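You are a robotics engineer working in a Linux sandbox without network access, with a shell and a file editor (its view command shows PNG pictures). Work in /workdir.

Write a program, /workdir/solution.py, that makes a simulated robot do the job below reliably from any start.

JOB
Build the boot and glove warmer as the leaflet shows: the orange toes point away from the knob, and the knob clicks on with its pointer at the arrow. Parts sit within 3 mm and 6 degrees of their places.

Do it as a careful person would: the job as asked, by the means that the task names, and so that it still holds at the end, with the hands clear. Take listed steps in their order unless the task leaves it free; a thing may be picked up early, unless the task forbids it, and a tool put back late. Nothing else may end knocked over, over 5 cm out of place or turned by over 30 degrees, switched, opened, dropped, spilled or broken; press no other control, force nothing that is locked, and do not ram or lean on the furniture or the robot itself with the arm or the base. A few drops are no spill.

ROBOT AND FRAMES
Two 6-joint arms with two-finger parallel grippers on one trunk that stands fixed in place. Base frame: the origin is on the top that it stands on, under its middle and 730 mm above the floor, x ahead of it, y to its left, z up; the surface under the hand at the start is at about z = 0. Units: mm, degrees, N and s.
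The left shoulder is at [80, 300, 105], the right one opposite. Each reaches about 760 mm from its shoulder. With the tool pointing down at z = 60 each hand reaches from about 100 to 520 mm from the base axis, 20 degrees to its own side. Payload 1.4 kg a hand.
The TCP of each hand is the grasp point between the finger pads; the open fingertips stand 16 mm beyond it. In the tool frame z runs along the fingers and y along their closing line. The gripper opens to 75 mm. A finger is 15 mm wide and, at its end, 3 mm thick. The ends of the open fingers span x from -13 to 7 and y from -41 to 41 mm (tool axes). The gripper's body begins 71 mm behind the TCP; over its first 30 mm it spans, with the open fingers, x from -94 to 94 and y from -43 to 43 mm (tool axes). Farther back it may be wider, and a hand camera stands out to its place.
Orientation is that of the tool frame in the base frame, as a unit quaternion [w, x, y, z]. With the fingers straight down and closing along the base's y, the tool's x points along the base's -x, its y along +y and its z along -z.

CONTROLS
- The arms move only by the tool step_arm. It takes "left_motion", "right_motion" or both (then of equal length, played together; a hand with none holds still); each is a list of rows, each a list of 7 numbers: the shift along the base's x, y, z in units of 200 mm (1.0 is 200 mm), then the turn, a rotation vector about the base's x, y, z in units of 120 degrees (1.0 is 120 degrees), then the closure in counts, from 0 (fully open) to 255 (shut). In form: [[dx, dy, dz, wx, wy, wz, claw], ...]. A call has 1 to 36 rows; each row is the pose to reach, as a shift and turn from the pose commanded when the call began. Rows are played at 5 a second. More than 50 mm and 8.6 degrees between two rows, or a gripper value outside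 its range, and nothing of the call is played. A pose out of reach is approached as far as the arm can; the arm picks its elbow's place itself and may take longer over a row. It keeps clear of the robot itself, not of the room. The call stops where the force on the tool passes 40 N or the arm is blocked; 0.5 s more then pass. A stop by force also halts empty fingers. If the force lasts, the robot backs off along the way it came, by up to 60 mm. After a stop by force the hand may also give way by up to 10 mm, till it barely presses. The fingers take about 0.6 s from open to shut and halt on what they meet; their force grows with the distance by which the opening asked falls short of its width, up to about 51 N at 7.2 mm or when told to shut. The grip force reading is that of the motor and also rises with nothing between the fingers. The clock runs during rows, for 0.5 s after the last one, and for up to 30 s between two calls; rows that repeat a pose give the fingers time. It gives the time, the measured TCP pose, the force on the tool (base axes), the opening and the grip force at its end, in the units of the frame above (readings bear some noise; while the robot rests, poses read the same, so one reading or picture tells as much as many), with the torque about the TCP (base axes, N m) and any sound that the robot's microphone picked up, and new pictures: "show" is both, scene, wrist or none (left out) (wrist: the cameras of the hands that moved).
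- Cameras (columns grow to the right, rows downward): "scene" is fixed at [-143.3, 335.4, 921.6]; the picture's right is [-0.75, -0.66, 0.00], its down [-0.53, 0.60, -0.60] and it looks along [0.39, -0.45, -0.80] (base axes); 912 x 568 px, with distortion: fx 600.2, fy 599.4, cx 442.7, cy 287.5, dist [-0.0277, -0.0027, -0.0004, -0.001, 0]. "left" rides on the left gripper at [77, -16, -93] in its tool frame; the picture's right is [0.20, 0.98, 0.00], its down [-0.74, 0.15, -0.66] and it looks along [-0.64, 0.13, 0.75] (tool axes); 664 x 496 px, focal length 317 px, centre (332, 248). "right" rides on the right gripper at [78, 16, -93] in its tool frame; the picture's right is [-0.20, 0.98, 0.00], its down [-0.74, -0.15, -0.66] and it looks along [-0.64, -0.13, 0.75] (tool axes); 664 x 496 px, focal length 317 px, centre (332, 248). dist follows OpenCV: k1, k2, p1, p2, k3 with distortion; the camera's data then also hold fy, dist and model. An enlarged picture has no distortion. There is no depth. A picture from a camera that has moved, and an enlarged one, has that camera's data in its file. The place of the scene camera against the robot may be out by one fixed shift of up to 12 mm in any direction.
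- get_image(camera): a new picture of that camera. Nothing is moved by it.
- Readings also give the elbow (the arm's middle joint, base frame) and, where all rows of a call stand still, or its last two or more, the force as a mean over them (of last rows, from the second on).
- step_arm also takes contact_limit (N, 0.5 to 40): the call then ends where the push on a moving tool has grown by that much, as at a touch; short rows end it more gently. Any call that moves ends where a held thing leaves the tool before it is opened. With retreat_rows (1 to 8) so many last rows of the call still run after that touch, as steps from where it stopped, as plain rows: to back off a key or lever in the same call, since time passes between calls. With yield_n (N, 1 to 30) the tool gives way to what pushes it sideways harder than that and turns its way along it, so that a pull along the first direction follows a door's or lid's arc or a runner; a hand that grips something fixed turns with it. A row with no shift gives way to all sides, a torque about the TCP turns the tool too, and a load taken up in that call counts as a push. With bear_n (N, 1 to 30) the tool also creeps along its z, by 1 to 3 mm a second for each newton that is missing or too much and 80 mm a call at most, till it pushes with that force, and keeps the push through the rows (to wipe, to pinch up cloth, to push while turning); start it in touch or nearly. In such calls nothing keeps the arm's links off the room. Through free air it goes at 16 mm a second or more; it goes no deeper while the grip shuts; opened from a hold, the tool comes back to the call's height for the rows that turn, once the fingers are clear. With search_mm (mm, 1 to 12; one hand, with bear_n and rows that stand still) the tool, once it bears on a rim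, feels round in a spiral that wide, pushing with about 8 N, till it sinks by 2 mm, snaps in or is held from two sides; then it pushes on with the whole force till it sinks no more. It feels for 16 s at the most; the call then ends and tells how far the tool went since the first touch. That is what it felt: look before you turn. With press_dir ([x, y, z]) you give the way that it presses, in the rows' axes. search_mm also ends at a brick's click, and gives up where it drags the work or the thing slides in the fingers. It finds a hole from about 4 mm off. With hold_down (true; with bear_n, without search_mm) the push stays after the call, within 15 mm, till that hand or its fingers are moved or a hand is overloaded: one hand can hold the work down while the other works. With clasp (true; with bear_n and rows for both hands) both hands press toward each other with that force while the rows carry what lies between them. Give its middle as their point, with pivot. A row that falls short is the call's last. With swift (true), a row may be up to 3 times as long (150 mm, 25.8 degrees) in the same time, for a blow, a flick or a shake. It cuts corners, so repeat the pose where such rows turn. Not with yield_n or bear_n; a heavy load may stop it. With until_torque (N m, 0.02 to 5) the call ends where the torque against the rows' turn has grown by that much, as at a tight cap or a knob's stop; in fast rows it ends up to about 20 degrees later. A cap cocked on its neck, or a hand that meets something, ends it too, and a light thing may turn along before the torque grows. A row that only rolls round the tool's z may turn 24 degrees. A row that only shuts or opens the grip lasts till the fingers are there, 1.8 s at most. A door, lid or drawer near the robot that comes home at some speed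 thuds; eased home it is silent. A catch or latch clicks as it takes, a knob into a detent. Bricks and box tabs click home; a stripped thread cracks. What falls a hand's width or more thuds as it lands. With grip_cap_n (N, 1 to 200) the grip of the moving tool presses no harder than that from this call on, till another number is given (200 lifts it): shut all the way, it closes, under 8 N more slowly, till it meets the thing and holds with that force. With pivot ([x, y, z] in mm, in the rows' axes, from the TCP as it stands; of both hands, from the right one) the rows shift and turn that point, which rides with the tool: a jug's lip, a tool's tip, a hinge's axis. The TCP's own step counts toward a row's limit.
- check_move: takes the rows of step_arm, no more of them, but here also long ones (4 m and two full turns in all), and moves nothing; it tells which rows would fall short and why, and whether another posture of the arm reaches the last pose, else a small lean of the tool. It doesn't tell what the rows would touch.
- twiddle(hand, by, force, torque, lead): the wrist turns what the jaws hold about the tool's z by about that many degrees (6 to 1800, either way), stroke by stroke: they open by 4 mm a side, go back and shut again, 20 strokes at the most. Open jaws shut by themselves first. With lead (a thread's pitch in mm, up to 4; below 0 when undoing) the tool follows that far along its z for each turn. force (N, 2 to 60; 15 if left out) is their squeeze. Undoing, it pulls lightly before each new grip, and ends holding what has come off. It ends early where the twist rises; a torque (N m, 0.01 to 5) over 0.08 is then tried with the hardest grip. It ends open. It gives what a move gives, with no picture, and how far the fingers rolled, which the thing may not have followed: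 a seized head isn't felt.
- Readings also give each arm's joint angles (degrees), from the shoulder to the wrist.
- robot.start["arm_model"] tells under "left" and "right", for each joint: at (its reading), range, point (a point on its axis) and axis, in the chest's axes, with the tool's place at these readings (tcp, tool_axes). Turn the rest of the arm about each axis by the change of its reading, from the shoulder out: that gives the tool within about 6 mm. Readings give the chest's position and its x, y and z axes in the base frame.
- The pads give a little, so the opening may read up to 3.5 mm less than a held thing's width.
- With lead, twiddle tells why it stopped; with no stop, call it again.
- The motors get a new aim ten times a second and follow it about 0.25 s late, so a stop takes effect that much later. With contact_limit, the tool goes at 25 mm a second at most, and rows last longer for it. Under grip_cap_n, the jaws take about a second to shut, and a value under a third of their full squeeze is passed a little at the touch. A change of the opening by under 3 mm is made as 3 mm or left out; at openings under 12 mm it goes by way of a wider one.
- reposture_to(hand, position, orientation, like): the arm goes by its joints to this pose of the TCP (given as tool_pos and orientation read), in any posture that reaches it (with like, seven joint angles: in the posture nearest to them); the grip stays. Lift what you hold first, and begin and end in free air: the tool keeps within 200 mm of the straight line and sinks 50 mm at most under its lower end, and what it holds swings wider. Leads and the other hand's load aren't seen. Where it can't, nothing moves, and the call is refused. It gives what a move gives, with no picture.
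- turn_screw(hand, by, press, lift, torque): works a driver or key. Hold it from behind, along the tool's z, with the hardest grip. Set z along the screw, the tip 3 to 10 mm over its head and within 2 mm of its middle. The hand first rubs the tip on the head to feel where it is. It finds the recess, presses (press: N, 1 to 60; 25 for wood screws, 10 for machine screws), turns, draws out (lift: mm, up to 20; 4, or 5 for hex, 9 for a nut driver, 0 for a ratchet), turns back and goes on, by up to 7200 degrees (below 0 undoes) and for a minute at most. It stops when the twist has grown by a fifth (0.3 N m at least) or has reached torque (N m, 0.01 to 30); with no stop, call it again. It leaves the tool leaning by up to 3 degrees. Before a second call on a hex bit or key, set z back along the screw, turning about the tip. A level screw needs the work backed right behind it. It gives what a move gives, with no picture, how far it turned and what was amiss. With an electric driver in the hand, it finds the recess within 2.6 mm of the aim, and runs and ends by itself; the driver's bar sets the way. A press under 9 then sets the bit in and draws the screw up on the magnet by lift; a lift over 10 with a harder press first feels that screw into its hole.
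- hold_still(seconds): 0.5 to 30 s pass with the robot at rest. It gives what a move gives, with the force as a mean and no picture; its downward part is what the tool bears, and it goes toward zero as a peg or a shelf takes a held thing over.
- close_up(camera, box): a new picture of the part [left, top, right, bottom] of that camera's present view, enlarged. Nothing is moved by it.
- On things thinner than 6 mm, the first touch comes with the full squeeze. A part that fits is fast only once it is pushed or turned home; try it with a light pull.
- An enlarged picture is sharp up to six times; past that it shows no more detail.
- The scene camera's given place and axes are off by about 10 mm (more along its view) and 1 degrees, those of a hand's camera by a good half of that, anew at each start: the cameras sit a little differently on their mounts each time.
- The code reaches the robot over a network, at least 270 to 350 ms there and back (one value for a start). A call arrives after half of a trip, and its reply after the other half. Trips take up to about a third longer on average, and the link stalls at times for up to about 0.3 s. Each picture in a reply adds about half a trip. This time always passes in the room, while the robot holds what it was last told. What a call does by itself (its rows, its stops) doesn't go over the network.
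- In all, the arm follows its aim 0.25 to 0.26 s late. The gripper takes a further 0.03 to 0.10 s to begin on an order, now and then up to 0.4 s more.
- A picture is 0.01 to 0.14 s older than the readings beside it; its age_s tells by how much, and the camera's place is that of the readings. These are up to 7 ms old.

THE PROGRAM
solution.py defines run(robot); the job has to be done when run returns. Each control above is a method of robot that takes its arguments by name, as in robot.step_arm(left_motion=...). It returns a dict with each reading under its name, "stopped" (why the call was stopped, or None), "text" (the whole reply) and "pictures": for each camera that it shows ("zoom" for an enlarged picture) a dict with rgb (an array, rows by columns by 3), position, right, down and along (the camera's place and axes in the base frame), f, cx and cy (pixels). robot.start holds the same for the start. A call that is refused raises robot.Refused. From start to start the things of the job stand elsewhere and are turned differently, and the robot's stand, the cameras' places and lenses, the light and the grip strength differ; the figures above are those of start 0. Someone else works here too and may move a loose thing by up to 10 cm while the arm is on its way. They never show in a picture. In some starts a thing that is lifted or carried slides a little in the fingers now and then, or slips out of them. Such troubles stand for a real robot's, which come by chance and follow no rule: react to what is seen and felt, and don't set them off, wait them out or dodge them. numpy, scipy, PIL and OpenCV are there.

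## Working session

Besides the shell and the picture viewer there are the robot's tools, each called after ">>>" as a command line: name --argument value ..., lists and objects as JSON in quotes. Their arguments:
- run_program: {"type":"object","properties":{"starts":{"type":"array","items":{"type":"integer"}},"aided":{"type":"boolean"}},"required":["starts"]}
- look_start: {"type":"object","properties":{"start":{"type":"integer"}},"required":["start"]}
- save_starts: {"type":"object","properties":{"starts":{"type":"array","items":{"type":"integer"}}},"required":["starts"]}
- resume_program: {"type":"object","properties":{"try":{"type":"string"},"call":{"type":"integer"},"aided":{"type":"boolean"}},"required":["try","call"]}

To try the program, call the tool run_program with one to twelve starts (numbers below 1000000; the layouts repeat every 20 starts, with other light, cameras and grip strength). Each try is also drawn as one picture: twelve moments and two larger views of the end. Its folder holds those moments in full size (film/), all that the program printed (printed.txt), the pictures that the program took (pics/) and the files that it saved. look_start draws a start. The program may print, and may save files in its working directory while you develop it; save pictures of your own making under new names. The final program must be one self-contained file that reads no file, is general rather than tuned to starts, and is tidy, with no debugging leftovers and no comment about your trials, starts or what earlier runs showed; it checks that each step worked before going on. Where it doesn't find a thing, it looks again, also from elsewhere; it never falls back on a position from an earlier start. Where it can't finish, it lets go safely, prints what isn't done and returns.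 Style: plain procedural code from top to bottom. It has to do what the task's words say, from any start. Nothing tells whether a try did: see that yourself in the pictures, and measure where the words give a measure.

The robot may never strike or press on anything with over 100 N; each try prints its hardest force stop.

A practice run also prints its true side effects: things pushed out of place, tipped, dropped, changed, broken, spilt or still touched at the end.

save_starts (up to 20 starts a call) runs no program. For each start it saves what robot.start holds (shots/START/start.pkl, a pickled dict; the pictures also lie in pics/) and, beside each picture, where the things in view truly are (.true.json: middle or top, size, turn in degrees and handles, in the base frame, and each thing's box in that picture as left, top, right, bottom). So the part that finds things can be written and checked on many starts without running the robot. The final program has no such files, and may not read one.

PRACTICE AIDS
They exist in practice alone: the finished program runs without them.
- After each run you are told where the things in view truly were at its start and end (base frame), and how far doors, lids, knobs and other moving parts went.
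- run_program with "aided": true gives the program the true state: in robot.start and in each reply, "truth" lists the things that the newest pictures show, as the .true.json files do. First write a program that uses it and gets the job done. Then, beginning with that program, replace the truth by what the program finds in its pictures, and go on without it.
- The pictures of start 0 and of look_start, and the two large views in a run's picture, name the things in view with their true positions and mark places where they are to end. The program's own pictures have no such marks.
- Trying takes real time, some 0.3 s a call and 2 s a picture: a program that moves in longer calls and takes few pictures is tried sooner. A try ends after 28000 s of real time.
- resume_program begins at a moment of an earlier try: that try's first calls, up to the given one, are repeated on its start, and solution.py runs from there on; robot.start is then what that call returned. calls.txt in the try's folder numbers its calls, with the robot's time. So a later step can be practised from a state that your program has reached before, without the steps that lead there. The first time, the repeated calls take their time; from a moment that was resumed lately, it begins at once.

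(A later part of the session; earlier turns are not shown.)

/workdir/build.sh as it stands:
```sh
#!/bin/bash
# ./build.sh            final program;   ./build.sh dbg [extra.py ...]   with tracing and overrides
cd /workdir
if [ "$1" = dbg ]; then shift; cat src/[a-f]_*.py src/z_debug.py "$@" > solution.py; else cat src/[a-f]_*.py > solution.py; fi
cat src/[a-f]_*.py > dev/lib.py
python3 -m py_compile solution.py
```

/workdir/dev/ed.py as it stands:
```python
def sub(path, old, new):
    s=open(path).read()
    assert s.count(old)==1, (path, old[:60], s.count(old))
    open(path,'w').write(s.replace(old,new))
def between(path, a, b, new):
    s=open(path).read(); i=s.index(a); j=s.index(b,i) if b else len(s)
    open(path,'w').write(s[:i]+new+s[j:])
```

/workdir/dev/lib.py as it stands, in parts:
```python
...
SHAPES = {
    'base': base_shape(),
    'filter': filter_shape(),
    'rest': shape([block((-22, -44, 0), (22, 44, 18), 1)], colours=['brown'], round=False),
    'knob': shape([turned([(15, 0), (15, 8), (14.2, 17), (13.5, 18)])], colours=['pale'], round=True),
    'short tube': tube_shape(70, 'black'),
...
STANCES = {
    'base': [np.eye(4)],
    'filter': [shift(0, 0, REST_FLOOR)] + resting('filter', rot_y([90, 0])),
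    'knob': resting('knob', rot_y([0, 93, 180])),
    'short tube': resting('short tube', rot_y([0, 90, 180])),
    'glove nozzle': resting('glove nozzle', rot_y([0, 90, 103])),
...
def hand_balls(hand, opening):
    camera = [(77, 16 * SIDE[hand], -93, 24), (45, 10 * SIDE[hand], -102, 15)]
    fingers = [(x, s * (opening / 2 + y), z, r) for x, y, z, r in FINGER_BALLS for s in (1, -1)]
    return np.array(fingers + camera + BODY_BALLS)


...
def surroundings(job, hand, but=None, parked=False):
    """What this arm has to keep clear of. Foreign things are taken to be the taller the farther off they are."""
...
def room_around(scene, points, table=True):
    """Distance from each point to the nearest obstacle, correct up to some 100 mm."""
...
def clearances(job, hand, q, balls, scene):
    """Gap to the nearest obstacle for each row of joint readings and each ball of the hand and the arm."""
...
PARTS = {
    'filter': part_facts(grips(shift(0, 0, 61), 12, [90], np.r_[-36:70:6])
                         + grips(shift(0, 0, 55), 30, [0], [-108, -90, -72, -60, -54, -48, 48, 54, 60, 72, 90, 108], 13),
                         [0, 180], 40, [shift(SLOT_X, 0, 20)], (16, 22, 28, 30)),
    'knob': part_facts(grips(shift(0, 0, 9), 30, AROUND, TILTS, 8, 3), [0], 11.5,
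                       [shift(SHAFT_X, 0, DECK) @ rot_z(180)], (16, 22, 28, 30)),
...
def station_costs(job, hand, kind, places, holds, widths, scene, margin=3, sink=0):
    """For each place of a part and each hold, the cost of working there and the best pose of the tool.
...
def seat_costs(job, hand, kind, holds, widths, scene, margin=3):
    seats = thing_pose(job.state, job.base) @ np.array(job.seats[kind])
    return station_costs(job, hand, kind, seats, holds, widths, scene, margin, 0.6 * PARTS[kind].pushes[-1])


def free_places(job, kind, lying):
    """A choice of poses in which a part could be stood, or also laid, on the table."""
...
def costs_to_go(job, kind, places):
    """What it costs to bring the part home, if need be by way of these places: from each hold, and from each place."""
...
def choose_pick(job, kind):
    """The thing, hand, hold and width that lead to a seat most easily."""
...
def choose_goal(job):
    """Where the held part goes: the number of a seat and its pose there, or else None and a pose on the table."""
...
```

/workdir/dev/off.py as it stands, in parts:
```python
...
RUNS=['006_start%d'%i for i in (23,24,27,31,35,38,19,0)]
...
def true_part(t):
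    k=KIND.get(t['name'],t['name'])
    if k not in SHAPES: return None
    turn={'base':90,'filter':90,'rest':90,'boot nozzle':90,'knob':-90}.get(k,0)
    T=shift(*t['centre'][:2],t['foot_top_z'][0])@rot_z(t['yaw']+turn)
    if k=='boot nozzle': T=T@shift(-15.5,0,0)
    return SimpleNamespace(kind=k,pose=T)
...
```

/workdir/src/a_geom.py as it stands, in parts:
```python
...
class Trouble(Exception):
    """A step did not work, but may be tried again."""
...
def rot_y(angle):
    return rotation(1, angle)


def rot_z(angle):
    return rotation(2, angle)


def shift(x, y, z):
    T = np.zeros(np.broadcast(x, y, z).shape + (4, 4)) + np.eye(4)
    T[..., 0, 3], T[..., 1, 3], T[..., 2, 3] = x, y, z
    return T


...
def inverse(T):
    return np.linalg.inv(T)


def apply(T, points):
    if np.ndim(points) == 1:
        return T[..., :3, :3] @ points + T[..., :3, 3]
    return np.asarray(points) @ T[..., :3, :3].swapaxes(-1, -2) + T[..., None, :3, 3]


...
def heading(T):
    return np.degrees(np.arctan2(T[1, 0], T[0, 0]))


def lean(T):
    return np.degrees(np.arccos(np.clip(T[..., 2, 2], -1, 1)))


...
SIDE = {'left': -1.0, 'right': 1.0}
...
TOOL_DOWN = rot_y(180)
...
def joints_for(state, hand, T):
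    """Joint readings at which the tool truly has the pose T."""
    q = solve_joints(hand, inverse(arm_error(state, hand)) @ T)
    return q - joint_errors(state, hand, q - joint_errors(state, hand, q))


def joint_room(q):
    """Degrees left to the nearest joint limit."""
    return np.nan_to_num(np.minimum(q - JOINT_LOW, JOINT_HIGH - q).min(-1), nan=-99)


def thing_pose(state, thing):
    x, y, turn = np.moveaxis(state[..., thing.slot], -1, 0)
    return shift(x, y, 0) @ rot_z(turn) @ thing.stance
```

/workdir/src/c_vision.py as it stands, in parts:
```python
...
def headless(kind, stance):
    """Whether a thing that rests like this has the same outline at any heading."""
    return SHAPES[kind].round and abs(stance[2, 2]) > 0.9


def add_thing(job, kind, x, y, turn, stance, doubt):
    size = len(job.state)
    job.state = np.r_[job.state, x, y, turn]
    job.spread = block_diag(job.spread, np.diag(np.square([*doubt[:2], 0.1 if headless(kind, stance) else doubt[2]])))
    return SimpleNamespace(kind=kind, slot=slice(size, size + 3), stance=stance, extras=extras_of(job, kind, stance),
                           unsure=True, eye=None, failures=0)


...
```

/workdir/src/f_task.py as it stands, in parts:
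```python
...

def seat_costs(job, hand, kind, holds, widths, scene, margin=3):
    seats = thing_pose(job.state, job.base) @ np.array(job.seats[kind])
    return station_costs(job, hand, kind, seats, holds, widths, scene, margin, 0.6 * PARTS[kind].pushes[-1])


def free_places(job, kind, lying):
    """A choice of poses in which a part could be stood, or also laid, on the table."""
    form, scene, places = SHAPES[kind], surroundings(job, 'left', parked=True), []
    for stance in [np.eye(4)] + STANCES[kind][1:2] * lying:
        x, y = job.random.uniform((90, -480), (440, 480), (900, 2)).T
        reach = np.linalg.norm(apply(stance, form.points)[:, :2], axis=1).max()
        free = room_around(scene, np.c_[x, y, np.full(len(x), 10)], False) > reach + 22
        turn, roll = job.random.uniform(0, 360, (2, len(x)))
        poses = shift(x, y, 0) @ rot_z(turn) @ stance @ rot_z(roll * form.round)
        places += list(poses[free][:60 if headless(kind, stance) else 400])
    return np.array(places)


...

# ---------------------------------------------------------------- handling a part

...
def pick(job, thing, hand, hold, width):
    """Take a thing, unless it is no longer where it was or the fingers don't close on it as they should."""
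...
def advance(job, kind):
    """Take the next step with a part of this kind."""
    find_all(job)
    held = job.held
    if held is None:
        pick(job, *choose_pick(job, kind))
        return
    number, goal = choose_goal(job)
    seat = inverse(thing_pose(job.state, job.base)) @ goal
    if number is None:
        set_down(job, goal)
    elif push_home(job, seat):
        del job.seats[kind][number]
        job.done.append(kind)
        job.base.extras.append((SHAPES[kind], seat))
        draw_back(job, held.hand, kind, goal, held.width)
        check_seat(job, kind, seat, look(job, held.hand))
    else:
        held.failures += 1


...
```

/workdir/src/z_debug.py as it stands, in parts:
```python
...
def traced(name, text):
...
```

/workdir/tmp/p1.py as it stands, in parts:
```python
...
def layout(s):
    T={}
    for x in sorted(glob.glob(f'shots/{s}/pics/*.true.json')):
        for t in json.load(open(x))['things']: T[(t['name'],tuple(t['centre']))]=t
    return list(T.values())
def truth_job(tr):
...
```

```bash
cd /workdir && cat src/z_debug.py dev/off.py dev/ed.py tmp/p1.py tmp/p2.py tmp/sum.py
```

```text
# ================================================================ DEBUG ONLY
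import pickle, time, sys, traceback, copy
np.set_printoptions(precision=1, suppress=True, linewidth=200)
DBG = SimpleNamespace(n=0, job=None, looks=0, truth=[], log=open('trace.txt', 'w'), fits=[], calls=open('calls.pkl', 'wb'), zoom=False, resume=None, t0=time.time(), limit=3600, max_looks=220)
_KIND = {'air filter': 'filter', 'timer knob': 'knob', 'filter rest': 'rest', 'warmer base': 'base'}


def say(*a, loud=False):
    print(*a, file=DBG.log, flush=True)
    if loud:
        print(*a)


class Spy:
    def __init__(self, robot):
        self._r, self.start, self.Refused = robot, robot.start, robot.Refused

    def __getattr__(self, name):
        def call(**kw):
            if time.time() - DBG.t0 > DBG.limit or DBG.looks > DBG.max_looks:
                raise SystemError('guard')
            r = getattr(self._r, name)(**kw)
            DBG.n += 1
            pickle.dump((DBG.n, name, kw, {k: v for k, v in r.items() if k not in ('pictures',)}), DBG.calls); DBG.calls.flush()
            if 'truth' in r and r.get('pictures'):
                DBG.truth = r['truth']
            if name == 'step_arm':
                h = 'left' if 'left_motion' in kw else 'right'
                job = DBG.job
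                T = true_tool(job.state, h, read_joints(r, h) + job.play[h])
                o = {k: v for k, v in kw.items() if 'motion' not in k}
                extra = [l for l in r['text'].split('\n') if not l.startswith(('left_', 'right_', 'chest', 't:', 'truth', 'stopped')) and 'joints allow' not in l and len(l) < 400 and l]
                s = ''
                if job.held and job.held.hand == h and job.base:
                    P = inverse(thing_pose(job.state, job.base)) @ T @ job.held.pose
                    s = 'part %s' % P[:3, 3]
                say('  c%d t%.1f %s n%d' % (DBG.n, r['t'], h[0], len(kw[h + '_motion'])), T[:3, 3], s, 'F', np.array(r[h + '_ft_force']), 'w', r[h + '_grip_width'], ' '.join('%s=%s' % kv for kv in o.items() if kv[0] not in ('press_dir', 'show')), (r['stopped'] or '')[:110], ' | '.join(extra)[:300] if 'show' not in o else '')
            return r
        return call


def snapshot(job):
    return {k: v for k, v in vars(job).items() if k not in ('robot', 'reply', 'charts')}


_fit_pose = fit_pose
def fit_pose(*a):
    r = _fit_pose(*a)
    DBG.fits.append(r)
    return r


def truth_of(kind, T):
    c = apply(T, (SHAPES[kind].low + SHAPES[kind].high) / 2)
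    o = [(np.linalg.norm(c - t['centre']), i) for i, t in enumerate(DBG.truth) if _KIND.get(t['name'], t['name']) == kind]
    if not o:
        return ''
    t = DBG.truth[min(o)[1]]
    return 'est-true %s true %s yaw %s tilt %s' % (c - t['centre'], t['centre'], t['yaw'], t['tilt'])


_take_view = take_view
def take_view(job, hand):
    view = _take_view(job, hand)
    DBG.looks += 1
    pic = job.reply['pictures'][hand]
    reply = {k: v for k, v in job.reply.items() if k not in ('pictures', 'text')}
    call, zoom = DBG.n, None
    if DBG.zoom and job.held and DBG.zoom(job):
        z = job.robot.close_up(camera=hand, box=[170, 60, 500, 306])['pictures']['zoom']
        zoom = dict(z, rgb=cv2.imencode('.png', z['rgb'])[1])
    pickle.dump(dict(job=snapshot(job), hand=hand, call=call, zoom=zoom, reply=reply, picture={k: v for k, v in pic.items() if k != 'rgb'},
                     jpg=cv2.imencode('.png', pic['rgb'])[1], tables=getattr(DBG, 'tables', None)), open('look%03d.pkl' % DBG.looks, 'wb'))
    return view


_table_colour = table_colour
def table_colour(job, views):
    t = _table_colour(job, views)
    DBG.tables = {**getattr(DBG, 'tables', {}), views[0].hand: t}
    return t


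_look = look
def look(job, hand, *a, **k):
    DBG.fits = []
    t0 = time.process_time()
    view = _look(job, hand, *a, **k)
    say(' LOOK %d %.1fs seen' % (DBG.looks, time.process_time() - t0), [t.kind[:2] for t in view.seen], 'shares', ' '.join('%.2f/%d' % (f.share, f.count) for f in DBG.fits[:7]), 'play', np.array2string(job.play[hand], precision=2), 'unsure', [t.kind for t in job.things if t.unsure])
    if job.held and job.held.hand == hand:
        P = held_pose(job)
        B = inverse(thing_pose(job.state, job.base)) @ P
        say('   held slip', to_twist(job.held.pose @ inverse(job.held.unslipped)), 'in base', B[:3, 3], 'axis', np.degrees(B[:2, 2]), 'head %.1f' % heading(B), truth_of(job.held.kind, P))
    if DBG.truth and job.base:
        say('   base', job.state[job.base.slot], truth_of('base', thing_pose(job.state, job.base)))
    return view


def traced(name, text):
    inner = globals()[name]

    def outer(job, *a, **k):
        say('%s c%d' % (name.upper(), DBG.n), text(job, *a))
        t0 = time.process_time()
        r = inner(job, *a, **k)
        if name.startswith('choose'):
            say('  (%.1fs)' % (time.process_time() - t0))
        return r
    globals()[name] = outer


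traced('pick', lambda job, thing, hand, hold, w: '%s %s at %s tilt %.0f%s' % (thing.kind, hand, job.state[thing.slot], lean(hold @ TOOL_DOWN) * np.sign(1e-6 - hold[2, 0]), ' STANCE %s w%d' % (thing.stance[2], w) if thing.stance[2, 2] < .9 else ''))
traced('set_down', lambda job, goal: goal[:3, 3])
traced('push_home', lambda job, goal: '%s %s' % (job.held.kind, goal[:3, 3]))
traced('choose_pick', lambda job, kind: kind)
traced('choose_goal', lambda job: '')
traced('look_at', lambda job, spot: '%s missing %s' % (spot, {k: missing(job, k) for k in NEEDED if missing(job, k)}))
_measure_seated = measure_seated
def measure_seated(job, view, kind, seat):
    e = _measure_seated(job, view, kind, seat)
    say('SEATED', kind, None if e is None else to_twist(e), '%.2f/%d' % (DBG.fits[-1].share, DBG.fits[-1].count), truth_of(kind, thing_pose(job.state, job.base) @ seat))
    return e


_advance = advance
def advance(job, kind):
    try:
        _advance(job, kind)
    except Trouble as t:
        say('TROUBLE c%d' % DBG.n, t)
        raise


_new_job = new_job
def new_job(robot):
    DBG.job = _new_job(Spy(robot))
    return DBG.job


_survey = survey
def survey(job):
    if DBG.resume:
        d = pickle.load(open(DBG.resume, 'rb'))
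        vars(job).update(d['job'])
        for t in job.things:
            t.extras = [(SHAPES[min(SHAPES, key=lambda k: abs(SHAPES[k].high - f.high).sum())], T) for f, T in t.extras]
        DBG.tables, DBG.n = d['tables'], d['call']
        job.charts = {h: colour_chart(t) for h, t in d['tables'].items()}
        look(job, d['hand'])
        return
    _survey(job)
    for t in job.things:
        say('THING', t.kind, job.state[t.slot], '?' * int(t.unsure))
    say('missing', {k: missing(job, k) for k in NEEDED if missing(job, k)})


_run = run
def run(robot):
    t0 = time.time()
    try:
        _run(robot)
    except Exception:
        say(traceback.format_exc())
        print(traceback.format_exc().strip().split('\n')[-1])
    say('done', len(DBG.job.done), 'calls', DBG.n, 'looks', DBG.looks, 'real %.0f s' % (time.time() - t0), 'cpu %.0f' % time.process_time(), loud=True)
import sys,pickle,time;sys.path.insert(0,'/workdir/dev')
import lib;from lib import *
np.set_printoptions(precision=1,suppress=True,linewidth=170)
def newjob():
    return SimpleNamespace(state=np.tile(ARM_MEAN,2),spread=np.diag(np.tile(ARM_SPREAD,2)**2),things=[],done=[],held=None,base=None,lost=None,fallen=set(),refused={h:np.zeros((0,6)) for h in SIDE},charts={},bare=np.zeros(MAP_CELLS,bool))
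def survey_log(run):
    L=pickle.load(open(f'/workdir/runs/{run}/log.pkl','rb'));V=[]
    for k,d,kw in L:
        if k=='go' and d['pictures']:
            h=kw['h'];v=make_view(d['pictures'][h],d,h);V.append(v)
    return V,L[-1][2]['truth']
def draw(v,fits,k=2,gamma=.7):
    im=cv2.resize((255*(np.clip(v.image,0,255)/255)**gamma).astype('u1')[...,::-1],None,fx=k,fy=k,interpolation=cv2.INTER_CUBIC)
    for f in fits:
        if not hasattr(f,'edges'): continue
        P,uv,n=edges_in_view(v,f.pose,f.edges)
        for u,m,g in zip((uv+.5)*k-.5,n,f.good):
            cv2.circle(im,tuple((u*16).astype(int)),16,(0,255,0) if g else (0,0,255),-1,cv2.LINE_AA,4)
    return im
def classes(v):
    C=dict(table=(120,170,190),pale=(255,255,255),black=(0,0,0),blue=(200,80,0),orange=(0,110,255),yellow=(0,255,255),brown=(20,60,110),red=(0,0,200),navy=(100,0,0))
    im=sum(v.masks[k][...,None]*np.array(c) for k,c in C.items())+(1-sum(v.masks.values()))[...,None]*np.array((200,0,200))
    return im.clip(0,255).astype('u1')
FITS=[]
_fp=lib.fit_pose
def fp(*a):
    r=_fp(*a);r.view=a[0];FITS.append(r);return r
lib.fit_pose=fp
RUNS=['006_start%d'%i for i in (23,24,27,31,35,38,19,0)]
KIND={'air filter':'filter','timer knob':'knob','filter rest':'rest','warmer base':'base'}
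def true_part(t):
    k=KIND.get(t['name'],t['name'])
    if k not in SHAPES: return None
    turn={'base':90,'filter':90,'rest':90,'boot nozzle':90,'knob':-90}.get(k,0)
    T=shift(*t['centre'][:2],t['foot_top_z'][0])@rot_z(t['yaw']+turn)
    if k=='boot nozzle': T=T@shift(-15.5,0,0)
    return SimpleNamespace(kind=k,pose=T)
def wrap(a,p=360): return (a+p/2)%p-p/2
def compare(job,tr):
    P=[p for p in map(true_part,tr) if p and p.kind!='rest'];s='';used=[]
    for p in P:
        c=[(np.linalg.norm(job.state[t.slot][:2]-p.pose[:2,3]),i) for i,t in enumerate(job.things) if t.kind==p.kind]
        if not c or min(c)[0]>35: s+=' MISS[%s %s]'%(p.kind,p.pose[:2,3]);continue
        d,i=min(c);used.append(i);t=job.things[i];s+=' %s%s:%.0f'%(p.kind[:2],'?'*int(t.unsure),d)
        if p.kind in('base','boot nozzle','filter'): s+='/%.0f'%wrap(job.state[t.slot][2]-heading(p.pose),180 if p.kind=='filter' else 360)
    for i,t in enumerate(job.things):
        if i not in used: s+=' FALSE[%s %s]'%(t.kind,job.state[t.slot])
    return s
def mapim(job):
    im=np.where(job.bare[...,None],(150,200,220),(60,60,60)).astype('u1')
    for f,T in table_bodies(job):
        for p in f.pieces: cv2.polylines(im,[cv2.convexHull(((apply(T,p.points)[:,:2]-MAP_CORNER)/CELL)[:,::-1].astype('i4'))],True,(0,0,255))
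    return im[::-1,::-1]
_CH={}
def load_look(run,n):
    import glob
    d=pickle.load(open(glob.glob(f'/workdir/runs/{run}*/look%03d.pkl'%n)[0],'rb'));job=SimpleNamespace(**d['job']);job.charts={}
    for h,t in (d['tables'] or {}).items():
        if tuple(t) not in _CH: _CH[tuple(t)]=colour_chart(t)
        job.charts[h]=_CH[tuple(t)]
    for t in job.things:
        t.extras=[(SHAPES[min(SHAPES,key=lambda k:abs(SHAPES[k].high-f.high).sum())],T) for f,T in t.extras]
    pic=dict(d['picture'],rgb=cv2.imdecode(d['jpg'],1));job.reply=d['reply']
    v=make_view(pic,d['reply'],d['hand']);v.rgb=pic['rgb'];v.pic=pic;v.call=d['call'];v.reply=d['reply']
    return job,v
def redo(job,v):
    FITS.clear();lib.take_view=lambda job,hand:v
    lib.look(job,v.hand);return list(FITS)
def layout_truth(n):
    import glob,json
    tr={}
    for f in sorted(glob.glob(f'/workdir/shots/{n%20}/pics/*.true.json')):
        d=json.load(open(f))
        for t in (d if isinstance(d,list) else d['things']): tr[(t['name'],tuple(t['centre']))]=t
    return list(tr.values())
def survey_views(run):
    import os,glob
    n=int(run.split('start')[1])
    if os.path.exists(f'/workdir/runs/{run}/log.pkl'): V,tr=survey_log(run)
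    else:
        V=[];tr=[]
        for i in range(1,13):
            d=pickle.load(open(f'/workdir/runs/{run}/look%03d.pkl'%i,'rb'));V.append(make_view(dict(d['picture'],rgb=cv2.imdecode(d['jpg'],1)),d['reply'],d['hand']));tr+=d['reply'].get('truth',[])
    u={}
    for t in tr+layout_truth(n): u.setdefault((t['name'],round(t['centre'][0]/8),round(t['centre'][1]/8)),t)
    out=[]
    for t in u.values():
        if not any(o['name']==t['name'] and np.linalg.norm(np.subtract(o['centre'],t['centre']))<10 for o in out): out.append(t)
    return V,out
def load_calls(run):
    import glob
    f=open(glob.glob(f'/workdir/runs/{run}*/calls.pkl')[0],'rb');L=[]
    try:
        while 1: L.append(pickle.load(f))
    except EOFError: pass
    return L
def sub(path, old, new):
    s=open(path).read()
    assert s.count(old)==1, (path, old[:60], s.count(old))
    open(path,'w').write(s.replace(old,new))
def between(path, a, b, new):
    s=open(path).read(); i=s.index(a); j=s.index(b,i) if b else len(s)
    open(path,'w').write(s[:i]+new+s[j:])
import sys;sys.path.insert(0,'dev')
from off import *
import json,glob
def layout(s):
    T={}
    for x in sorted(glob.glob(f'shots/{s}/pics/*.true.json')):
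        for t in json.load(open(x))['things']: T[(t['name'],tuple(t['centre']))]=t
    return list(T.values())
def truth_job(tr):
    job=newjob();job.bare[:]=True;job.random=np.random.default_rng(0);job.q={h:PARKED for h in SIDE}
    for t in tr:
        p=true_part(t)
        if p is None:
            if t['name']=='leaflet' or 1:
                T=shift(*t['centre'][:2],0)@rot_z(t['yaw']);L=apply(inverse(T),MAP_POINTS.reshape(-1,3)).reshape(MAP_CELLS+(3,))
                job.bare&=~((abs(L[...,0])<t['size'][0]/2+10)&(abs(L[...,1])<t['size'][1]/2+10))
            continue
        if p.kind=='rest': continue
        th=add_thing(job,p.kind,*p.pose[:2,3],heading(p.pose),STANCES[p.kind][0],(1,1,1));th.unsure=False;job.things.append(th)
        if p.kind=='base': job.base=th
    return job
if __name__=='__main__':
  for s in range(20):
    tr=layout(s);print(s,len(tr),sorted(set(t['name'] for t in tr if true_part(t) is None)),{k:v-sum(1 for t in tr if true_part(t) and true_part(t).kind==k) for k,v in NEEDED.items() if v!=sum(1 for t in tr if true_part(t) and true_part(t).kind==k)})
import sys;sys.path.insert(0,'tmp')
from p1 import *
import os
for s in map(int,sys.argv[1:]):
    tr=layout(s)
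    for r in RUNS:
        if int(r.split('start')[1])%20==s: tr=pickle.load(open(f'runs/{r}/log.pkl','rb'))[-1][2]['truth']
    job=truth_job(tr);out='';t0=time.time()
    if not hasattr(job,'base'): print(s,'no base');continue
    for kind in PARTS:
        seats=list(PARTS[kind].seats)
        try:
          for _ in range(8 if kind=="short tube" else 5):
            if not any(t.kind==kind for t in job.things): break
            th,hand,hold=choose_pick(job,kind,seats)
            if th.extras: th.kind,th.stance,th.extras='rest',np.eye(4),[]
            else: job.things.remove(th)
            job.held=SimpleNamespace(kind=kind,hand=hand,pose=inverse(hold))
            seat,goal=choose_goal(job,seats);job.held=None
            out+=' %s%s%.0f'%(kind[0],hand[0].upper(),lean(hold@TOOL_DOWN))
            if seat is None:
                out+='>';job.things.append(add_thing(job,kind,*goal[:2,3],heading(goal),np.eye(4),(1,1,1)))
            else:
                job.base.extras.append((SHAPES[kind],seats.pop(seat)))
        except Trouble as e: out+=' !!%s %s!!'%(e,[job.state[t.slot] for t in job.things if t.kind==kind])
    print(s,job.state[job.base.slot],out,'%.0fs'%(time.time()-t0),flush=True)
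import sys,re,glob
# compact summary of traces: sum.py run-prefix
for f in sorted(glob.glob(f'runs/{sys.argv[1]}*/trace.txt')):
    print('==',f);L=open(f).read().split('\n');cur='';n=0;la=0
    for l in L:
        if l.startswith(('PICK','SET_DOWN','TROUBLE','done')) or l.startswith('PUSH_HOME'):
            if la: cur+=' look_at*%d'%la;la=0
            if l.startswith('PUSH'): cur+=' |PUSH '+l.split()[1];continue
            if cur: print(cur);n+=1
            cur=re.sub(r'\s+',' ',l)[:75]
            if n>45: break
        elif l.startswith('LOOK_AT'): la+=1
        elif 'bear_n' in l and ' part ' in l:
            z=float(re.search(r'part \[(.*?)\]',l).group(1).split()[2]);cur+=' %s%s:%.1f'%('S' if 'search' in l else '',re.search(r'bear_n=(\d+)',l).group(1),z)+('♪' if 'sound' in l.lower() or 'click' in l else '')
        elif l.startswith('SEATED'): cur+=' => '+re.sub(r'\s+',' ',re.sub(r'est-true.*?true','T',l[l.index('[') if 'None' not in l else 7:]))
    print(cur)
```

```bash
cd /workdir && cat > tmp/p2.py <<'EOF'
import sys;sys.path.insert(0,'tmp')
from p1 import *
import os
def play(job,kinds=PARTS):
    out=''
    for kind in kinds:
        try:
          for _ in range(8 if kind=="short tube" else 5):
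            if not job.seats[kind] or not any(t.kind==kind for t in job.things): break
            t0=time.time()
            th,hand,hold,w=choose_pick(job,kind)
            fallen=th.stance[2,2]<.9
            if th.extras: th.kind,th.stance,th.extras='rest',np.eye(4),[]
            else: job.things.remove(th)
            job.held=SimpleNamespace(kind=kind,hand=hand,pose=inverse(hold),width=w,failures=0,fallen=fallen)
            seat,goal=choose_goal(job);job.held=None
            out+=' %s%s%.0f'%(kind[0],hand[0].upper(),lean(hold@TOOL_DOWN))+('w%d'%w if w not in (12,30,42) else '')+('(%.0fs)'%(time.time()-t0) if time.time()-t0>4 else '')
            if seat is None:
                out+='>' if goal[2,2]>.9 else '_>'
                stance = np.eye(4) if goal[2, 2] > 0.9 else STANCES[kind][1]
                turn = heading(goal) if goal[2, 2] > 0.9 else heading(goal @ rot_y(-90)) + 180 * (stance[0, 2] < 0)
                x, y, _ = goal[:3, 3] - apply(rot_z(turn), stance[:3, 3])
                t=add_thing(job,kind,x,y,turn,stance,(1,1,1));t.unsure=False;job.things.append(t)
                if np.linalg.norm(apply(thing_pose(job.state,t),SHAPES[kind].middle)-apply(goal,SHAPES[kind].middle))>1: out+='BADPOSE'
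            else:
                job.base.extras.append((SHAPES[kind],job.seats[kind].pop(seat)))
        except Trouble as e: out+=' !!%s %s!!'%(e,[job.state[t.slot] for t in job.things if t.kind==kind]);job.held=None
    return out
def full_job(s):
    tr=layout(s)
    for r in RUNS:
        if int(r.split('start')[1])%20==s: tr=pickle.load(open(f'runs/{r}/log.pkl','rb'))[-1][2]['truth']
    job=truth_job(tr);job.seats={k:list(p.seats) for k,p in PARTS.items()}
    return job
if __name__=='__main__':
  for s in map(int,sys.argv[1:]):
    job=full_job(s);t0=time.time()
    if job.base is None: print(s,'no base');continue
    out=play(job)
    print(s,job.state[job.base.slot],out,'%.0fs'%(time.time()-t0),flush=True)
EOF
./build.sh dbg; export OMP_NUM_THREADS=1; (timeout 550 python3 tmp/p2.py 0 1 2 3 4 5 6 7 8 9 > tmp/o1.txt 2>&1 &) ; timeout 550 python3 tmp/p2.py 10 11 12 13 14 15 16 17 18 19 > tmp/o2.txt 2>&1; sleep 5; cat tmp/o1.txt tmp/o2.txt | cut -c1-260
```

```text
Traceback (most recent call last):
  File "/workdir/tmp/p2.py", line 39, in <module>
    out=play(job)
  File "/workdir/tmp/p2.py", line 16, in play
    seat,goal=choose_goal(job);job.held=None
              ~~~~~~~~~~~^^^^^
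  File "/workdir/dev/lib.py", line 1467, in choose_goal
    places = free_places(job, held.kind, held.fallen)
  File "/workdir/dev/lib.py", line 1415, in free_places
    for stance in [np.eye(4)] + STANCES[kind][1:2] * lying:
                                ~~~~~~~~~~~~~~~~~~~^~~~~~~
TypeError: can't multiply sequence by non-int of type 'numpy.bool'
10 [255. 200.   0.]  fL6 kL6 sL12 sL6 sL6 sL6 gR30 gL24 lL30 lL30 bL42 bL42 2s
Traceback (most recent call last):
  File "/workdir/tmp/p2.py", line 39, in <module>
    out=play(job)
  File "/workdir/tmp/p2.py", line 16, in play
    seat,goal=choose_goal(job);job.held=None
              ~~~~~~~~~~~^^^^^
  File "/workdir/dev/lib.py", line 1467, in choose_goal
    places = free_places(job, held.kind, held.fallen)
  File "/workdir/dev/lib.py", line 1415, in free_places
    for stance in [np.eye(4)] + STANCES[kind][1:2] * lying:
                                ~~~~~~~~~~~~~~~~~~~^~~~~~~
TypeError: can't multiply sequence by non-int of type 'numpy.bool'
```

```bash
cd /workdir && python3 - <<'EOF'
import sys;sys.path.insert(0,'dev')
from ed import *
sub('src/f_task.py',"[np.eye(4)] + STANCES[kind][1:2] * lying:","[np.eye(4)] + (STANCES[kind][1:2] if lying else []):")
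EOF
./build.sh dbg; export OMP_NUM_THREADS=1; (timeout 550 python3 tmp/p2.py 0 1 2 3 4 5 6 7 8 9 > tmp/o1.txt 2>&1 &) ; timeout 550 python3 tmp/p2.py 10 11 12 13 14 15 16 17 18 19 > tmp/o2.txt 2>&1; sleep 15; cat tmp/o1.txt tmp/o2.txt | cut -c1-260
```

```text
0 [ 255. -200.    0.]  fR18 kR0 sR6 sR6 sR6 sL54 gR24 gR30 lR30 lR30 bR0> bR42 bL18> bR48 3s
1 [ 255. -100.    0.]  fL18 kR0 sR6 sR12 sR12 sR12 gL24 gR24 lR30 lR24 bR0> bR42 bL12> bR48 3s
2 [255. 300.   0.]  fL0 kL18 sL6 sL12 sR30 sL30 gL24 gL24 lL30 lL30 bL0> bL42 bR18> bL42 3s
3 [ 205. -350.    0.]  fR12 kR6 sR6 sR6 sR6 sR18 gR18 gL42 lR30 lR36 bR12> bR42 bR24> bR48 5s
4 [255.  50.   0.]  fL6 kL0 sL6 sL18 sR12 sL6 gL36 gR36 lL30 lL72 bR0> bL48 bL0> bL54 3s
5 [255.   0.   0.]  fL12 kR6 sL12 sR6 sL12 sR18 gR18 gL12 lR30 lL30 bL48 bR6> bR48 3s
6 [ 255. -200.    0.]  fR6 kR12 sR12 sR12 sL18 sR6 gL30 gR30 lR24 lR30 bL0> bR42 bR0> bR48 3s
7 [205. 200.   0.]  fL6 kL42(7s)> kL6 sL12 sL6 sL6 sL24 gR30 gL24 lL30 lL24 bL0> bL48 bL36> bL48 10s
8 no base
9 [ 255. -100.    0.]  fL18 kR6 sL12 sR6 sL42 sR6 gL36 gR18 lR24 lR36 bR48 bR0> bR48 2s
10 [255. 200.   0.]  fL6 kL6 sL12 sL6 sL6 sL6 gR30 gL24 lL30 lL30 bL42 bL42 2s
11 [ 205. -350.    0.]  fR6 kR0 sR12 sR18 sR0 sR12 gR24 gR18 lR30 lR30 bR0> bR42 bL0> bR48 3s
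12 [ 255. -200.    0.]  fR0 kR6 sR12 sR12 sL18 sR12 gR30 gR18 lR42 bR12> bR42 bR24> bR42 3s
13 [ 255. -100.    0.]  fL18 kR12 sR6 sL24 sL30 sR48 gR30 gR24 lL36 bR0> bR42 bL18> bR48 3s
14 [255. 100.   0.]  fL6 sL12 sL12 sL0 sR12 gL24 gL24 lL30 bL42 bR0> bL48 2s
15 [255. 200.   0.]  fL6 kL0 sL12 sL30 sR36 sR48 gL18 gL30 lR42 lL30 bL42 bL42 2s
16 no base
17 [255. 100.   0.]  fL0 kL0 sL6 sR30 sL6 sR6 gL18 gR36 lL30 lL30 bL0> bL42 bR6> bL48 4s
18 [ 205. -250.    0.]  fR0 kR0 sR6 sR18 sR6 sR18 gL36 gR42 lR30 lR30 bL18> bR42 !!no hand can take a boot nozzle [array([ 333.3, -336.7,  -80. ])]!! 6s
19 [255.   0.   0.]  fL12 kR0 sL12 sL24 sL12 sR6 gL30 gR42 lL30 lL36 bR0> bR48 bL0> bL48 4s
```

```bash
cd /workdir && cat > tmp/p3.py <<'EOF'
import sys;sys.path.insert(0,'tmp')
from p2 import *
job=full_job(18);print(play(job,list(PARTS)[:-1]))
print([(t['name'],t['centre'],t['size']) for t in layout(18) if true_part(t) is None])
kind='boot nozzle';part=PARTS[kind]
th=[t for t in job.things if t.kind==kind and abs(job.state[t.slot][0]-333)<5][0]
hand='right';scene=surroundings(job,hand,th,parked=True);place=thing_pose(job.state,th)
tools=place@part.holds
for i,T in enumerate(tools):
    if abs(T[2,1])<.14 and T[2,2]<-.3:
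        stops=shift(0,0,[0,36])@T;q=joints_for(job.state,hand,stops);r=joint_room(q).min()
        s=''
        if r>0:
            balls=hand_balls(hand,64);g=clearances(job,hand,q,balls,scene).min(0);s='gap %.0f ball %d of %d'%(g.min(),g.argmin(),len(balls))
        print(i,T[:3,2],'room %.0f'%r,s)
EOF
python3 tmp/p3.py
```

```text
 fR0 kR0 sR6 sR18 sR6 sR18 gL36 gR42 lR30 lR30
[('work glove box', [350.0, 345.0, 40.0], [190.0, 300.0, 80.0]), ('leaflet', [506.0, -374.0, 133.0], [420.0, 193.0, 265.0]), ('flower pot', [630.0, 370.0, 60.0], [140.0, 137.0, 120.0])]
9 [-0.2  0.9 -0.3] room -17 
10 [-0.2  0.9 -0.5] room -8 
11 [-0.1  0.7 -0.7] room 1 gap -27 ball 29 of 29
12 [-0.1  0.7 -0.7] room 5 gap -20 ball 29 of 29
13 [-0.1  0.6 -0.8] room 8 gap -13 ball 29 of 29
14 [-0.1  0.5 -0.9] room 12 gap -11 ball 26 of 29
15 [-0.1  0.4 -0.9] room 15 gap -11 ball 26 of 29
16 [-0.1  0.3 -1. ] room 18 gap -11 ball 26 of 29
17 [-0.   0.2 -1. ] room 20 gap -8 ball 26 of 29
18 [-0.   0.1 -1. ] room 22 gap -8 ball 26 of 29
19 [ 0. -0. -1.] room 24 gap -5 ball 26 of 29
20 [ 0.  -0.1 -1. ] room 26 gap -5 ball 26 of 29
21 [ 0.  -0.2 -1. ] room 28 gap -1 ball 26 of 29
22 [ 0.1 -0.3 -1. ] room 27 gap 1 ball 23 of 29
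23 [ 0.1 -0.4 -0.9] room 26 gap -1 ball 18 of 29
24 [ 0.1 -0.5 -0.9] room 25 gap -3 ball 18 of 29
25 [ 0.1 -0.6 -0.8] room 24 gap -4 ball 18 of 29
26 [ 0.1 -0.7 -0.7] room 23 gap -3 ball 18 of 29
27 [ 0.1 -0.7 -0.7] room 23 gap -3 ball 11 of 29
28 [ 0.1 -0.8 -0.6] room 19 gap -5 ball 11 of 29
29 [ 0.2 -0.9 -0.5] room 12 gap -8 ball 16 of 29
30 [ 0.2 -0.9 -0.4] room 3 gap -21 ball 16 of 29
31 [ 0.2 -0.9 -0.3] room -9 
49 [ 0.2 -0.9 -0.3] room 16 gap -33 ball 24 of 29
50 [ 0.2 -0.9 -0.5] room 24 gap -27 ball 26 of 29
51 [ 0.1 -0.7 -0.7] room 22 gap -27 ball 26 of 29
52 [ 0.1 -0.7 -0.7] room 21 gap -27 ball 26 of 29
53 [ 0.1 -0.6 -0.8] room 21 gap -25 ball 26 of 29
54 [ 0.1 -0.5 -0.9] room 21 gap -14 ball 26 of 29
55 [ 0.1 -0.4 -0.9] room 22 gap -9 ball 14 of 29
56 [ 0.1 -0.3 -1. ] room 23 gap -6 ball 14 of 29
57 [ 0.  -0.2 -1. ] room 24 gap -2 ball 23 of 29
58 [ 0.  -0.1 -1. ] room 23 gap -4 ball 23 of 29
59 [-0.  0. -1.] room 19 gap -3 ball 23 of 29
60 [-0.   0.1 -1. ] room 16 gap -1 ball 23 of 29
61 [-0.   0.2 -1. ] room 12 gap -1 ball 26 of 29
62 [-0.1  0.3 -1. ] room 8 gap -4 ball 26 of 29
63 [-0.1  0.4 -0.9] room 3 gap -3 ball 26 of 29
64 [-0.1  0.5 -0.9] room -1 
65 [-0.1  0.6 -0.8] room -6 
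66 [-0.1  0.7 -0.7] room -12 
67 [-0.1  0.7 -0.7] room -17 
68 [-0.1  0.8 -0.6] room -23 
69 [-0.2  0.9 -0.5] room -29 
70 [-0.2  0.9 -0.4] room -36 
71 [-0.2  0.9 -0.3] room -42 
```

```bash
cd /workdir && cat > tmp/p3.py <<'EOF'
import sys;sys.path.insert(0,'tmp')
from p2 import *
for s in map(int,sys.argv[1:]):
  job=full_job(s)
  if job.base is None: continue
  job.things=[job.base];out=''
  for kind,part in PARTS.items():
    out+=' '+kind[0]+':'
    for n,seat in enumerate(part.seats):
        job.seats[kind]=[seat];r=[]
        for others in (0,1):
            keep=list(job.base.extras)
            if others: job.base.extras+=[(SHAPES[kind],o) for o in part.seats if o is not seat]
            c={h:seat_costs(job,h,kind,part.holds,part.widths,surroundings(job,h,parked=True))[0].min() for h in SIDE}
            job.base.extras=keep;r.append('%.0f'%min(c.values()))
        out+=' '+(r[0] if r[0]==r[1] else '/'.join(r))
    job.base.extras+=[(SHAPES[kind],o) for o in part.seats]
  print(s,job.state[job.base.slot],out)
EOF
python3 tmp/p3.py 0 1 2 3 4 5 7 10 14 18
```

```text
0 [ 255. -200.    0.]  f: 5 k: 6 s: 1 1/2 1 1 g: 5 5 l: 1 1 b: 4 3
1 [ 255. -100.    0.]  f: 5 k: 6 s: 1 1 1 1 g: 5 5 l: 1 1 b: 4 3
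2 [255. 300.   0.]  f: 7 k: 7 s: 1/2 1 1 1 g: 5 5 l: 1 1 b: 3 3
3 [ 205. -350.    0.]  f: 7 k: 13 s: 2 1/2 1 1 g: 5 5 l: 1 1 b: 3 4
4 [255.  50.   0.]  f: 5 k: 6 s: 1 1 1 1 g: 5 5 l: 1 1 b: 4 4
5 [255.   0.   0.]  f: 5 k: 6 s: 1 1 1 1 g: 5 5 l: 1 1 b: 4 4
7 [205. 200.   0.]  f: 5 k: 7 s: 3/5 1 1 1 g: 6 4 l: 1 1 b: 3 4
10 [255. 200.   0.]  f: 5 k: 6 s: 1/2 1 1 1 g: 5 5 l: 1 1 b: 3 4
14 [255. 100.   0.]  f: 5 k: 6 s: 1 1 1 1 g: 5 5 l: 1 1 b: 3 4
18 [ 205. -250.    0.]  f: 7 k: 8 s: 1 3/4 1 1 g: 5 7 l: 1 1 b: 4 3
```

```bash
cd /workdir && cat > tmp/p4.py <<'EOF'
import sys;sys.path.insert(0,'tmp')
from p2 import *
job=full_job(18);print(play(job))
kind='boot nozzle';part=PARTS[kind]
print([(t.kind,job.state[t.slot]) for t in job.things],job.seats[kind][0][:3,3])
th=[t for t in job.things if t.kind==kind][0]
pl=free_places(job,kind,False);print(len(pl))
fh,fp=costs_to_go(job,kind,pl)
print(fh['right'][:80],np.sort(fp)[:10])
print(station_costs(job,'right',kind,[thing_pose(job.state,th)],part.holds,part.widths,surroundings(job,'right',th,parked=True),0)[0][0][:80])
EOF
python3 tmp/p4.py
```

```text
 fR0 kR0 sR6 sR18 sR6 sR18 gL36 gR42 lR30 lR30 bL18> bR42 !!no hand can take a boot nozzle [array([ 333.3, -336.7,  -80. ])]!!
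[('boot nozzle', array([ 333.3, -336.7,  -80. ])), ('rest', array([  51., -109.,   94.])), ('base', array([ 205., -250.,    0.]))] [ 42.  55. 230.]
197
[ inf  inf  inf  inf  inf  inf  inf  inf  inf  inf  inf 28.  24.5 23.  22.  21.2 20.3 19.5 18.6 17.5 16.8 16.8 16.8 16.9 17.  17.2  5.2  4.2  3.9  3.9  4.2  4.6  inf
  inf  inf  inf  inf  inf  inf  inf  inf  inf  inf  inf  inf  inf  inf  inf  inf  inf 29.3 25.7 23.2 22.2 21.4 20.7 20.  19.4 18.7 18.  18.3 18.5 18.8 19.2 19.5 20.
 20.9 22.2 24.7  inf  inf  inf  inf  inf  inf  inf  inf  inf  inf  inf] [15.9 15.9 15.9 15.9 16.  16.  16.1 16.1 16.1 16.1]
[inf inf inf inf inf inf inf inf inf inf inf inf inf inf inf inf inf inf inf inf inf inf inf inf inf inf inf inf inf inf inf inf inf inf inf inf inf inf inf inf inf inf
 inf inf inf inf inf inf inf inf inf inf inf inf inf inf inf inf inf inf inf inf inf inf inf inf inf inf inf inf inf inf inf inf inf inf inf inf inf inf]
```

```bash
cd /workdir && python3 - <<'EOF'
import sys;sys.path.insert(0,'dev')
from ed import *
f='src/f_task.py'
between(f,"def free_places(","# ---------------------------------------------------------------- handling a part",'''def later_scene(job, hand, kind, but=None):
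    """The surroundings as they will be once all parts up to this kind are fitted."""
    scene, kinds = surroundings(job, hand, but, parked=True), list(PARTS)
    scene.bodies += [(SHAPES[fitted], thing_pose(job.state, job.base) @ seat)
                     for fitted in kinds[:kinds.index(kind) + 1] for seat in job.seats[fitted]]
    return scene


def hemmed_in(job, thing):
    """Whether no hand will get at this part when its turn comes, as the warmer grows beside it."""
    part, place = PARTS[thing.kind], thing_pose(job.state, thing)
    return all(station_costs(job, hand, thing.kind, [place], part.holds, part.widths,
                             later_scene(job, hand, thing.kind, thing))[0].min() == np.inf for hand in SIDE)


def free_places(job, kind, lying):
    """A choice of poses in which a part could be stood, or also laid, on the table."""
    form, scene, places = SHAPES[kind], surroundings(job, 'left', parked=True), []
    for stance in [np.eye(4)] + (STANCES[kind][1:2] if lying else []):
        x, y = job.random.uniform((90, -480), (440, 480), (900, 2)).T
        reach = np.linalg.norm(apply(stance, form.points)[:, :2], axis=1).max()
        free = room_around(scene, np.c_[x, y, np.full(len(x), 10)], False) > reach + 22
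        turn, roll = job.random.uniform(0, 360, (2, len(x)))
        poses = shift(x, y, 0) @ rot_z(turn) @ stance @ rot_z(roll * form.round)
        places += list(poses[free][:60 if headless(kind, stance) else 400])
    return np.array(places)


def costs_to_go(job, kind, places):
    """What it costs to bring the part home, if need be by way of these places: from each hold, and from each place."""
    part, there, from_hold = PARTS[kind], {}, {}
    for hand in SIDE:
        there[hand] = station_costs(job, hand, kind, places, part.holds, part.widths, later_scene(job, hand, kind))[0]
        from_hold[hand] = seat_costs(job, hand, kind, part.holds, part.widths)[0].min(0)
    for _ in range(4):
        from_place = np.min([(there[hand] + from_hold[hand]).min(1) for hand in SIDE], axis=0) + 10
        from_hold = {hand: np.minimum(from_hold[hand], (there[hand] + from_place[:, None]).min(0)) for hand in SIDE}
    return from_hold, from_place


def choose_pick(job, things):
    """Among things of one kind: the thing, hand, hold and width that lead to a seat most easily."""
    kind, options = things[0].kind, []
    part, fallen = PARTS[kind], any(thing.stance[2, 2] < 0.9 for thing in things)
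    ahead = {hand: seat_costs(job, hand, kind, part.holds, part.widths)[0].min(0) for hand in SIDE}
    for margin, enough in ((3, 28), (3, np.inf), (0, np.inf)):
        for hand in SIDE:
            for thing in things:
                place, scene = thing_pose(job.state, thing), surroundings(job, hand, thing, parked=True)
                costs, tools = station_costs(job, hand, kind, [place], part.holds, part.widths, scene, margin)
                costs = costs[0] + ahead[hand] + 5 * thing.failures + job.random.uniform(0, 2 * thing.failures, len(part.holds))
                best = costs.argmin()
                options.append((costs[best], thing, hand, inverse(place) @ tools[0, best], part.widths[best]))
        cost, *choice = min(options, key=lambda option: option[0])
        if cost < enough:
            return choice
        ahead = costs_to_go(job, kind, free_places(job, kind, fallen))[0]
    raise Trouble(f'no hand can take a {kind}')


def choose_goal(job, due):
    """Where the held part goes: if its kind is due, the number of a seat and its pose there; else None and a place."""
    held = job.held
    hold = inverse(held.pose)[None], np.array([held.width])
    costs, tools = seat_costs(job, held.hand, held.kind, *hold, 0.5)
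    if held.kind == due and costs.min() < 50 and held.failures < 2:
        return costs.argmin(), tools[costs.argmin(), 0] @ held.pose
    places = free_places(job, held.kind, held.fallen)
    costs, tools = station_costs(job, held.hand, held.kind, places, *hold, surroundings(job, held.hand, parked=True), 0.5)
    costs = costs[:, 0] + np.minimum(costs_to_go(job, held.kind, places)[1], 400)
    if costs.min() == np.inf:
        raise Trouble(f'there is no place to put the {held.kind}')
    return None, tools[costs.argmin(), 0] @ held.pose


''')
sub(f,'''def seat_costs(job, hand, kind, holds, widths, scene, margin=3):
    seats = thing_pose(job.state, job.base) @ np.array(job.seats[kind])
''','''def seat_costs(job, hand, kind, holds, widths, margin=3):
    seats, scene = thing_pose(job.state, job.base) @ np.array(job.seats[kind]), surroundings(job, hand, parked=True)
''')
sub(f,'''    if held is None:
        pick(job, *choose_pick(job, kind))
        return
    number, goal = choose_goal(job)
''','''    if held is None:
        pick(job, *choose_pick(job, next_things(job, kind)))
        return
    number, goal = choose_goal(job, kind)
''')
sub(f,'''def advance(job, kind):''','''def next_things(job, kind):
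    """The parts to choose from: those of this kind, but first any that should be moved out of the warmer's way."""
    for thing in job.things:
        if kind == 'glove nozzle' and thing.kind in PARTS and not thing.checked:
            thing.checked = True
            if hemmed_in(job, thing):
                return [thing]
    return [thing for thing in job.things if thing.kind == kind]


def advance(job, kind):''')
sub('src/c_vision.py',"unsure=True, eye=None, failures=0)","unsure=True, eye=None, failures=0, checked=False)")
sub('src/z_debug.py',"traced('choose_pick', lambda job, kind: kind)\ntraced('choose_goal', lambda job: '')","traced('choose_pick', lambda job, things: things[0].kind)\ntraced('choose_goal', lambda job, due: '')")
sub('tmp/p2.py',"choose_pick(job,kind)","choose_pick(job,next_things(job,kind0));kind=th.kind")
sub('tmp/p2.py',"choose_goal(job)","choose_goal(job,kind0)")
sub('tmp/p2.py',"for kind in kinds:","for kind0 in kinds:")
sub('tmp/p2.py','''8 if kind=="short tube" else 5):
            if not job.seats[kind] or not any(t.kind==kind for t in job.things): break''','''8):
            kind=kind0
            if not job.seats[kind] or not any(t.kind==kind for t in job.things): break''')
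EOF
./build.sh dbg; export OMP_NUM_THREADS=1; (timeout 550 python3 tmp/p2.py 0 1 2 3 4 5 6 7 8 9 > tmp/o1.txt 2>&1 &) ; timeout 550 python3 tmp/p2.py 10 11 12 13 14 15 16 17 18 19 > tmp/o2.txt 2>&1; sleep 15; cat tmp/o1.txt tmp/o2.txt | cut -c1-260
```

```text
0 [ 255. -200.    0.]  fR18 kR0 sR6 sR6 sR6 sL54 gR24 gR30 lR30 lR30 bR0> bR42 bL18> bR48 3s
1 [ 255. -100.    0.]  fL18 kR0 sR6 sR12 sR12 sR12 gL24 gR24 lR30 lR24 bR0> bR42 bL12> bR48 4s
2 [255. 300.   0.]  fL0 kL18 sL6 sL12 sR30 sL30 gL24 gL24 lL30 lL30 bL0> bL42 bR18> bL42 4s
3 [ 205. -350.    0.]  fR12 kR6 sR6 sR6 sR6 sR18 gR18 gL42 lR30 lR36 bR12> bR42 bR24> bR48 5s
4 [255.  50.   0.]  fL6 kL0 sL6 sL18 sR12 sL6 gL36 gR36 lL30 lL72 bR0> bL48 bL0> bL54 4s
5 [255.   0.   0.]  fL12 kR6 sL12 sR6 sL12 sR18 gR18 gL12 lR30 lL30 bL48 bR6> bR48 3s
6 [ 255. -200.    0.]  fR6 kR12 sR12 sR12 sL18 sR6 gL30 gR30 lR24 lR30 bL0> bR42 bR0> bR48 3s
7 [205. 200.   0.]  fL6 kL42(7s)> kL6 sL12 sL6 sL6 sL24 gR30 gL24 lL30 lL24 bL0> bL48 bL36> bL48 9s
8 no base
9 [ 255. -100.    0.]  fL18 kR6 sL12 sR6 sL42 sR6 gL36 gR18 lR24 lR36 bR48 bR0> bR48 2s
10 [255. 200.   0.]  fL6 kL6 sL12 sL6 sL6 sL6 gR30 gL24 lL30 lL30 bL42 bL42 1s
11 [ 205. -350.    0.]  fR6 kR0 sR12 sR18 sR0 sR12 bR12> gR24 gR24 lR30 lR30 bR42 bL0> bR48 3s
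12 [ 255. -200.    0.]  fR0 kR6 sR12 sR12 sL18 sR12 bR24> gR30 gR24 lR42 bR42 bR12> bR48 3s
13 [ 255. -100.    0.]  fL18 kR12 sR6 sL24 sL30 sR48 bL18> gR30 gR24 lL36 bR42 bR0> bR48 3s
14 [255. 100.   0.]  fL6 sL12 sL12 sL0 sR12 gL24 gL24 lL30 bL42 bR0> bL48 2s
15 [255. 200.   0.]  fL6 kL0 sL12 sL30 sR36 sR48 gL18 gL30 lR42 lL30 bL42 bL42 2s
16 no base
17 [255. 100.   0.]  fL0 kL0 sL6 sR30 sL6 sR6 gL18 gR36 lL30 lL30 bL0> bL42 bR6> bL48 4s
18 [ 205. -250.    0.]  fR0 kR0 sR6 sR18 sR6 sR18 bR18> gR24 gR42 lR30 lR30 bR42 bL18> bR48 5s
19 [255.   0.   0.]  fL12 kR0 sL12 sL24 sL12 sR6 gL30 gR42 lL30 lL36 bR0> bR48 bL0> bL48 3s
```

```bash
cd /workdir && python3 - <<'EOF'
import sys;sys.path.insert(0,'dev')
from ed import *
f='src/f_task.py'
sub(f,"if kind == 'glove nozzle' and thing.kind in PARTS and not thing.checked:","if thing.kind in PARTS and not thing.checked:")
EOF
./build.sh dbg; export OMP_NUM_THREADS=1; timeout 550 python3 tmp/p2.py 3 7 11 12 13 18 | cut -c1-200; cat dev/zoom.py; ./build.sh dbg
```

```text
3 [ 205. -350.    0.]  fR12 kR6 sR6 sR6 sR6 sR18 gR18 gL42 lR30 lR36 bR12> bR42 bR24> bR48 5s
7 [205. 200.   0.]  kL42(7s)> fL6 kL0 sL12 sL6 sL6 sL24 gR30 gL24 lL30 lL24 bL0> bL48 bL36> bL48 10s
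11 [ 205. -350.    0.]  bR12> fR6 kR0 sR12 sR18 sR0 sR12 gR24 gR24 lR30 lR30 bR42 bL0> bR48 3s
12 [ 255. -200.    0.]  bR24> fR0 kR6 sR12 sR12 sL18 sR6 gR30 gR18 lR42 bR42 bR12> bR48 3s
13 [ 255. -100.    0.]  bR42> fL18 kR12 sR6 sL24 sL30 sR48 gR30 gR24 lL36 bR42 bR0> bR48 3s
18 [ 205. -250.    0.]  bR36> fR0 kR0 sR6 sR18 sR6 sR18 gL36 gR42 lR30 lR30 bR48 bL18> bR48 5s
DBG.zoom = lambda job: True
```

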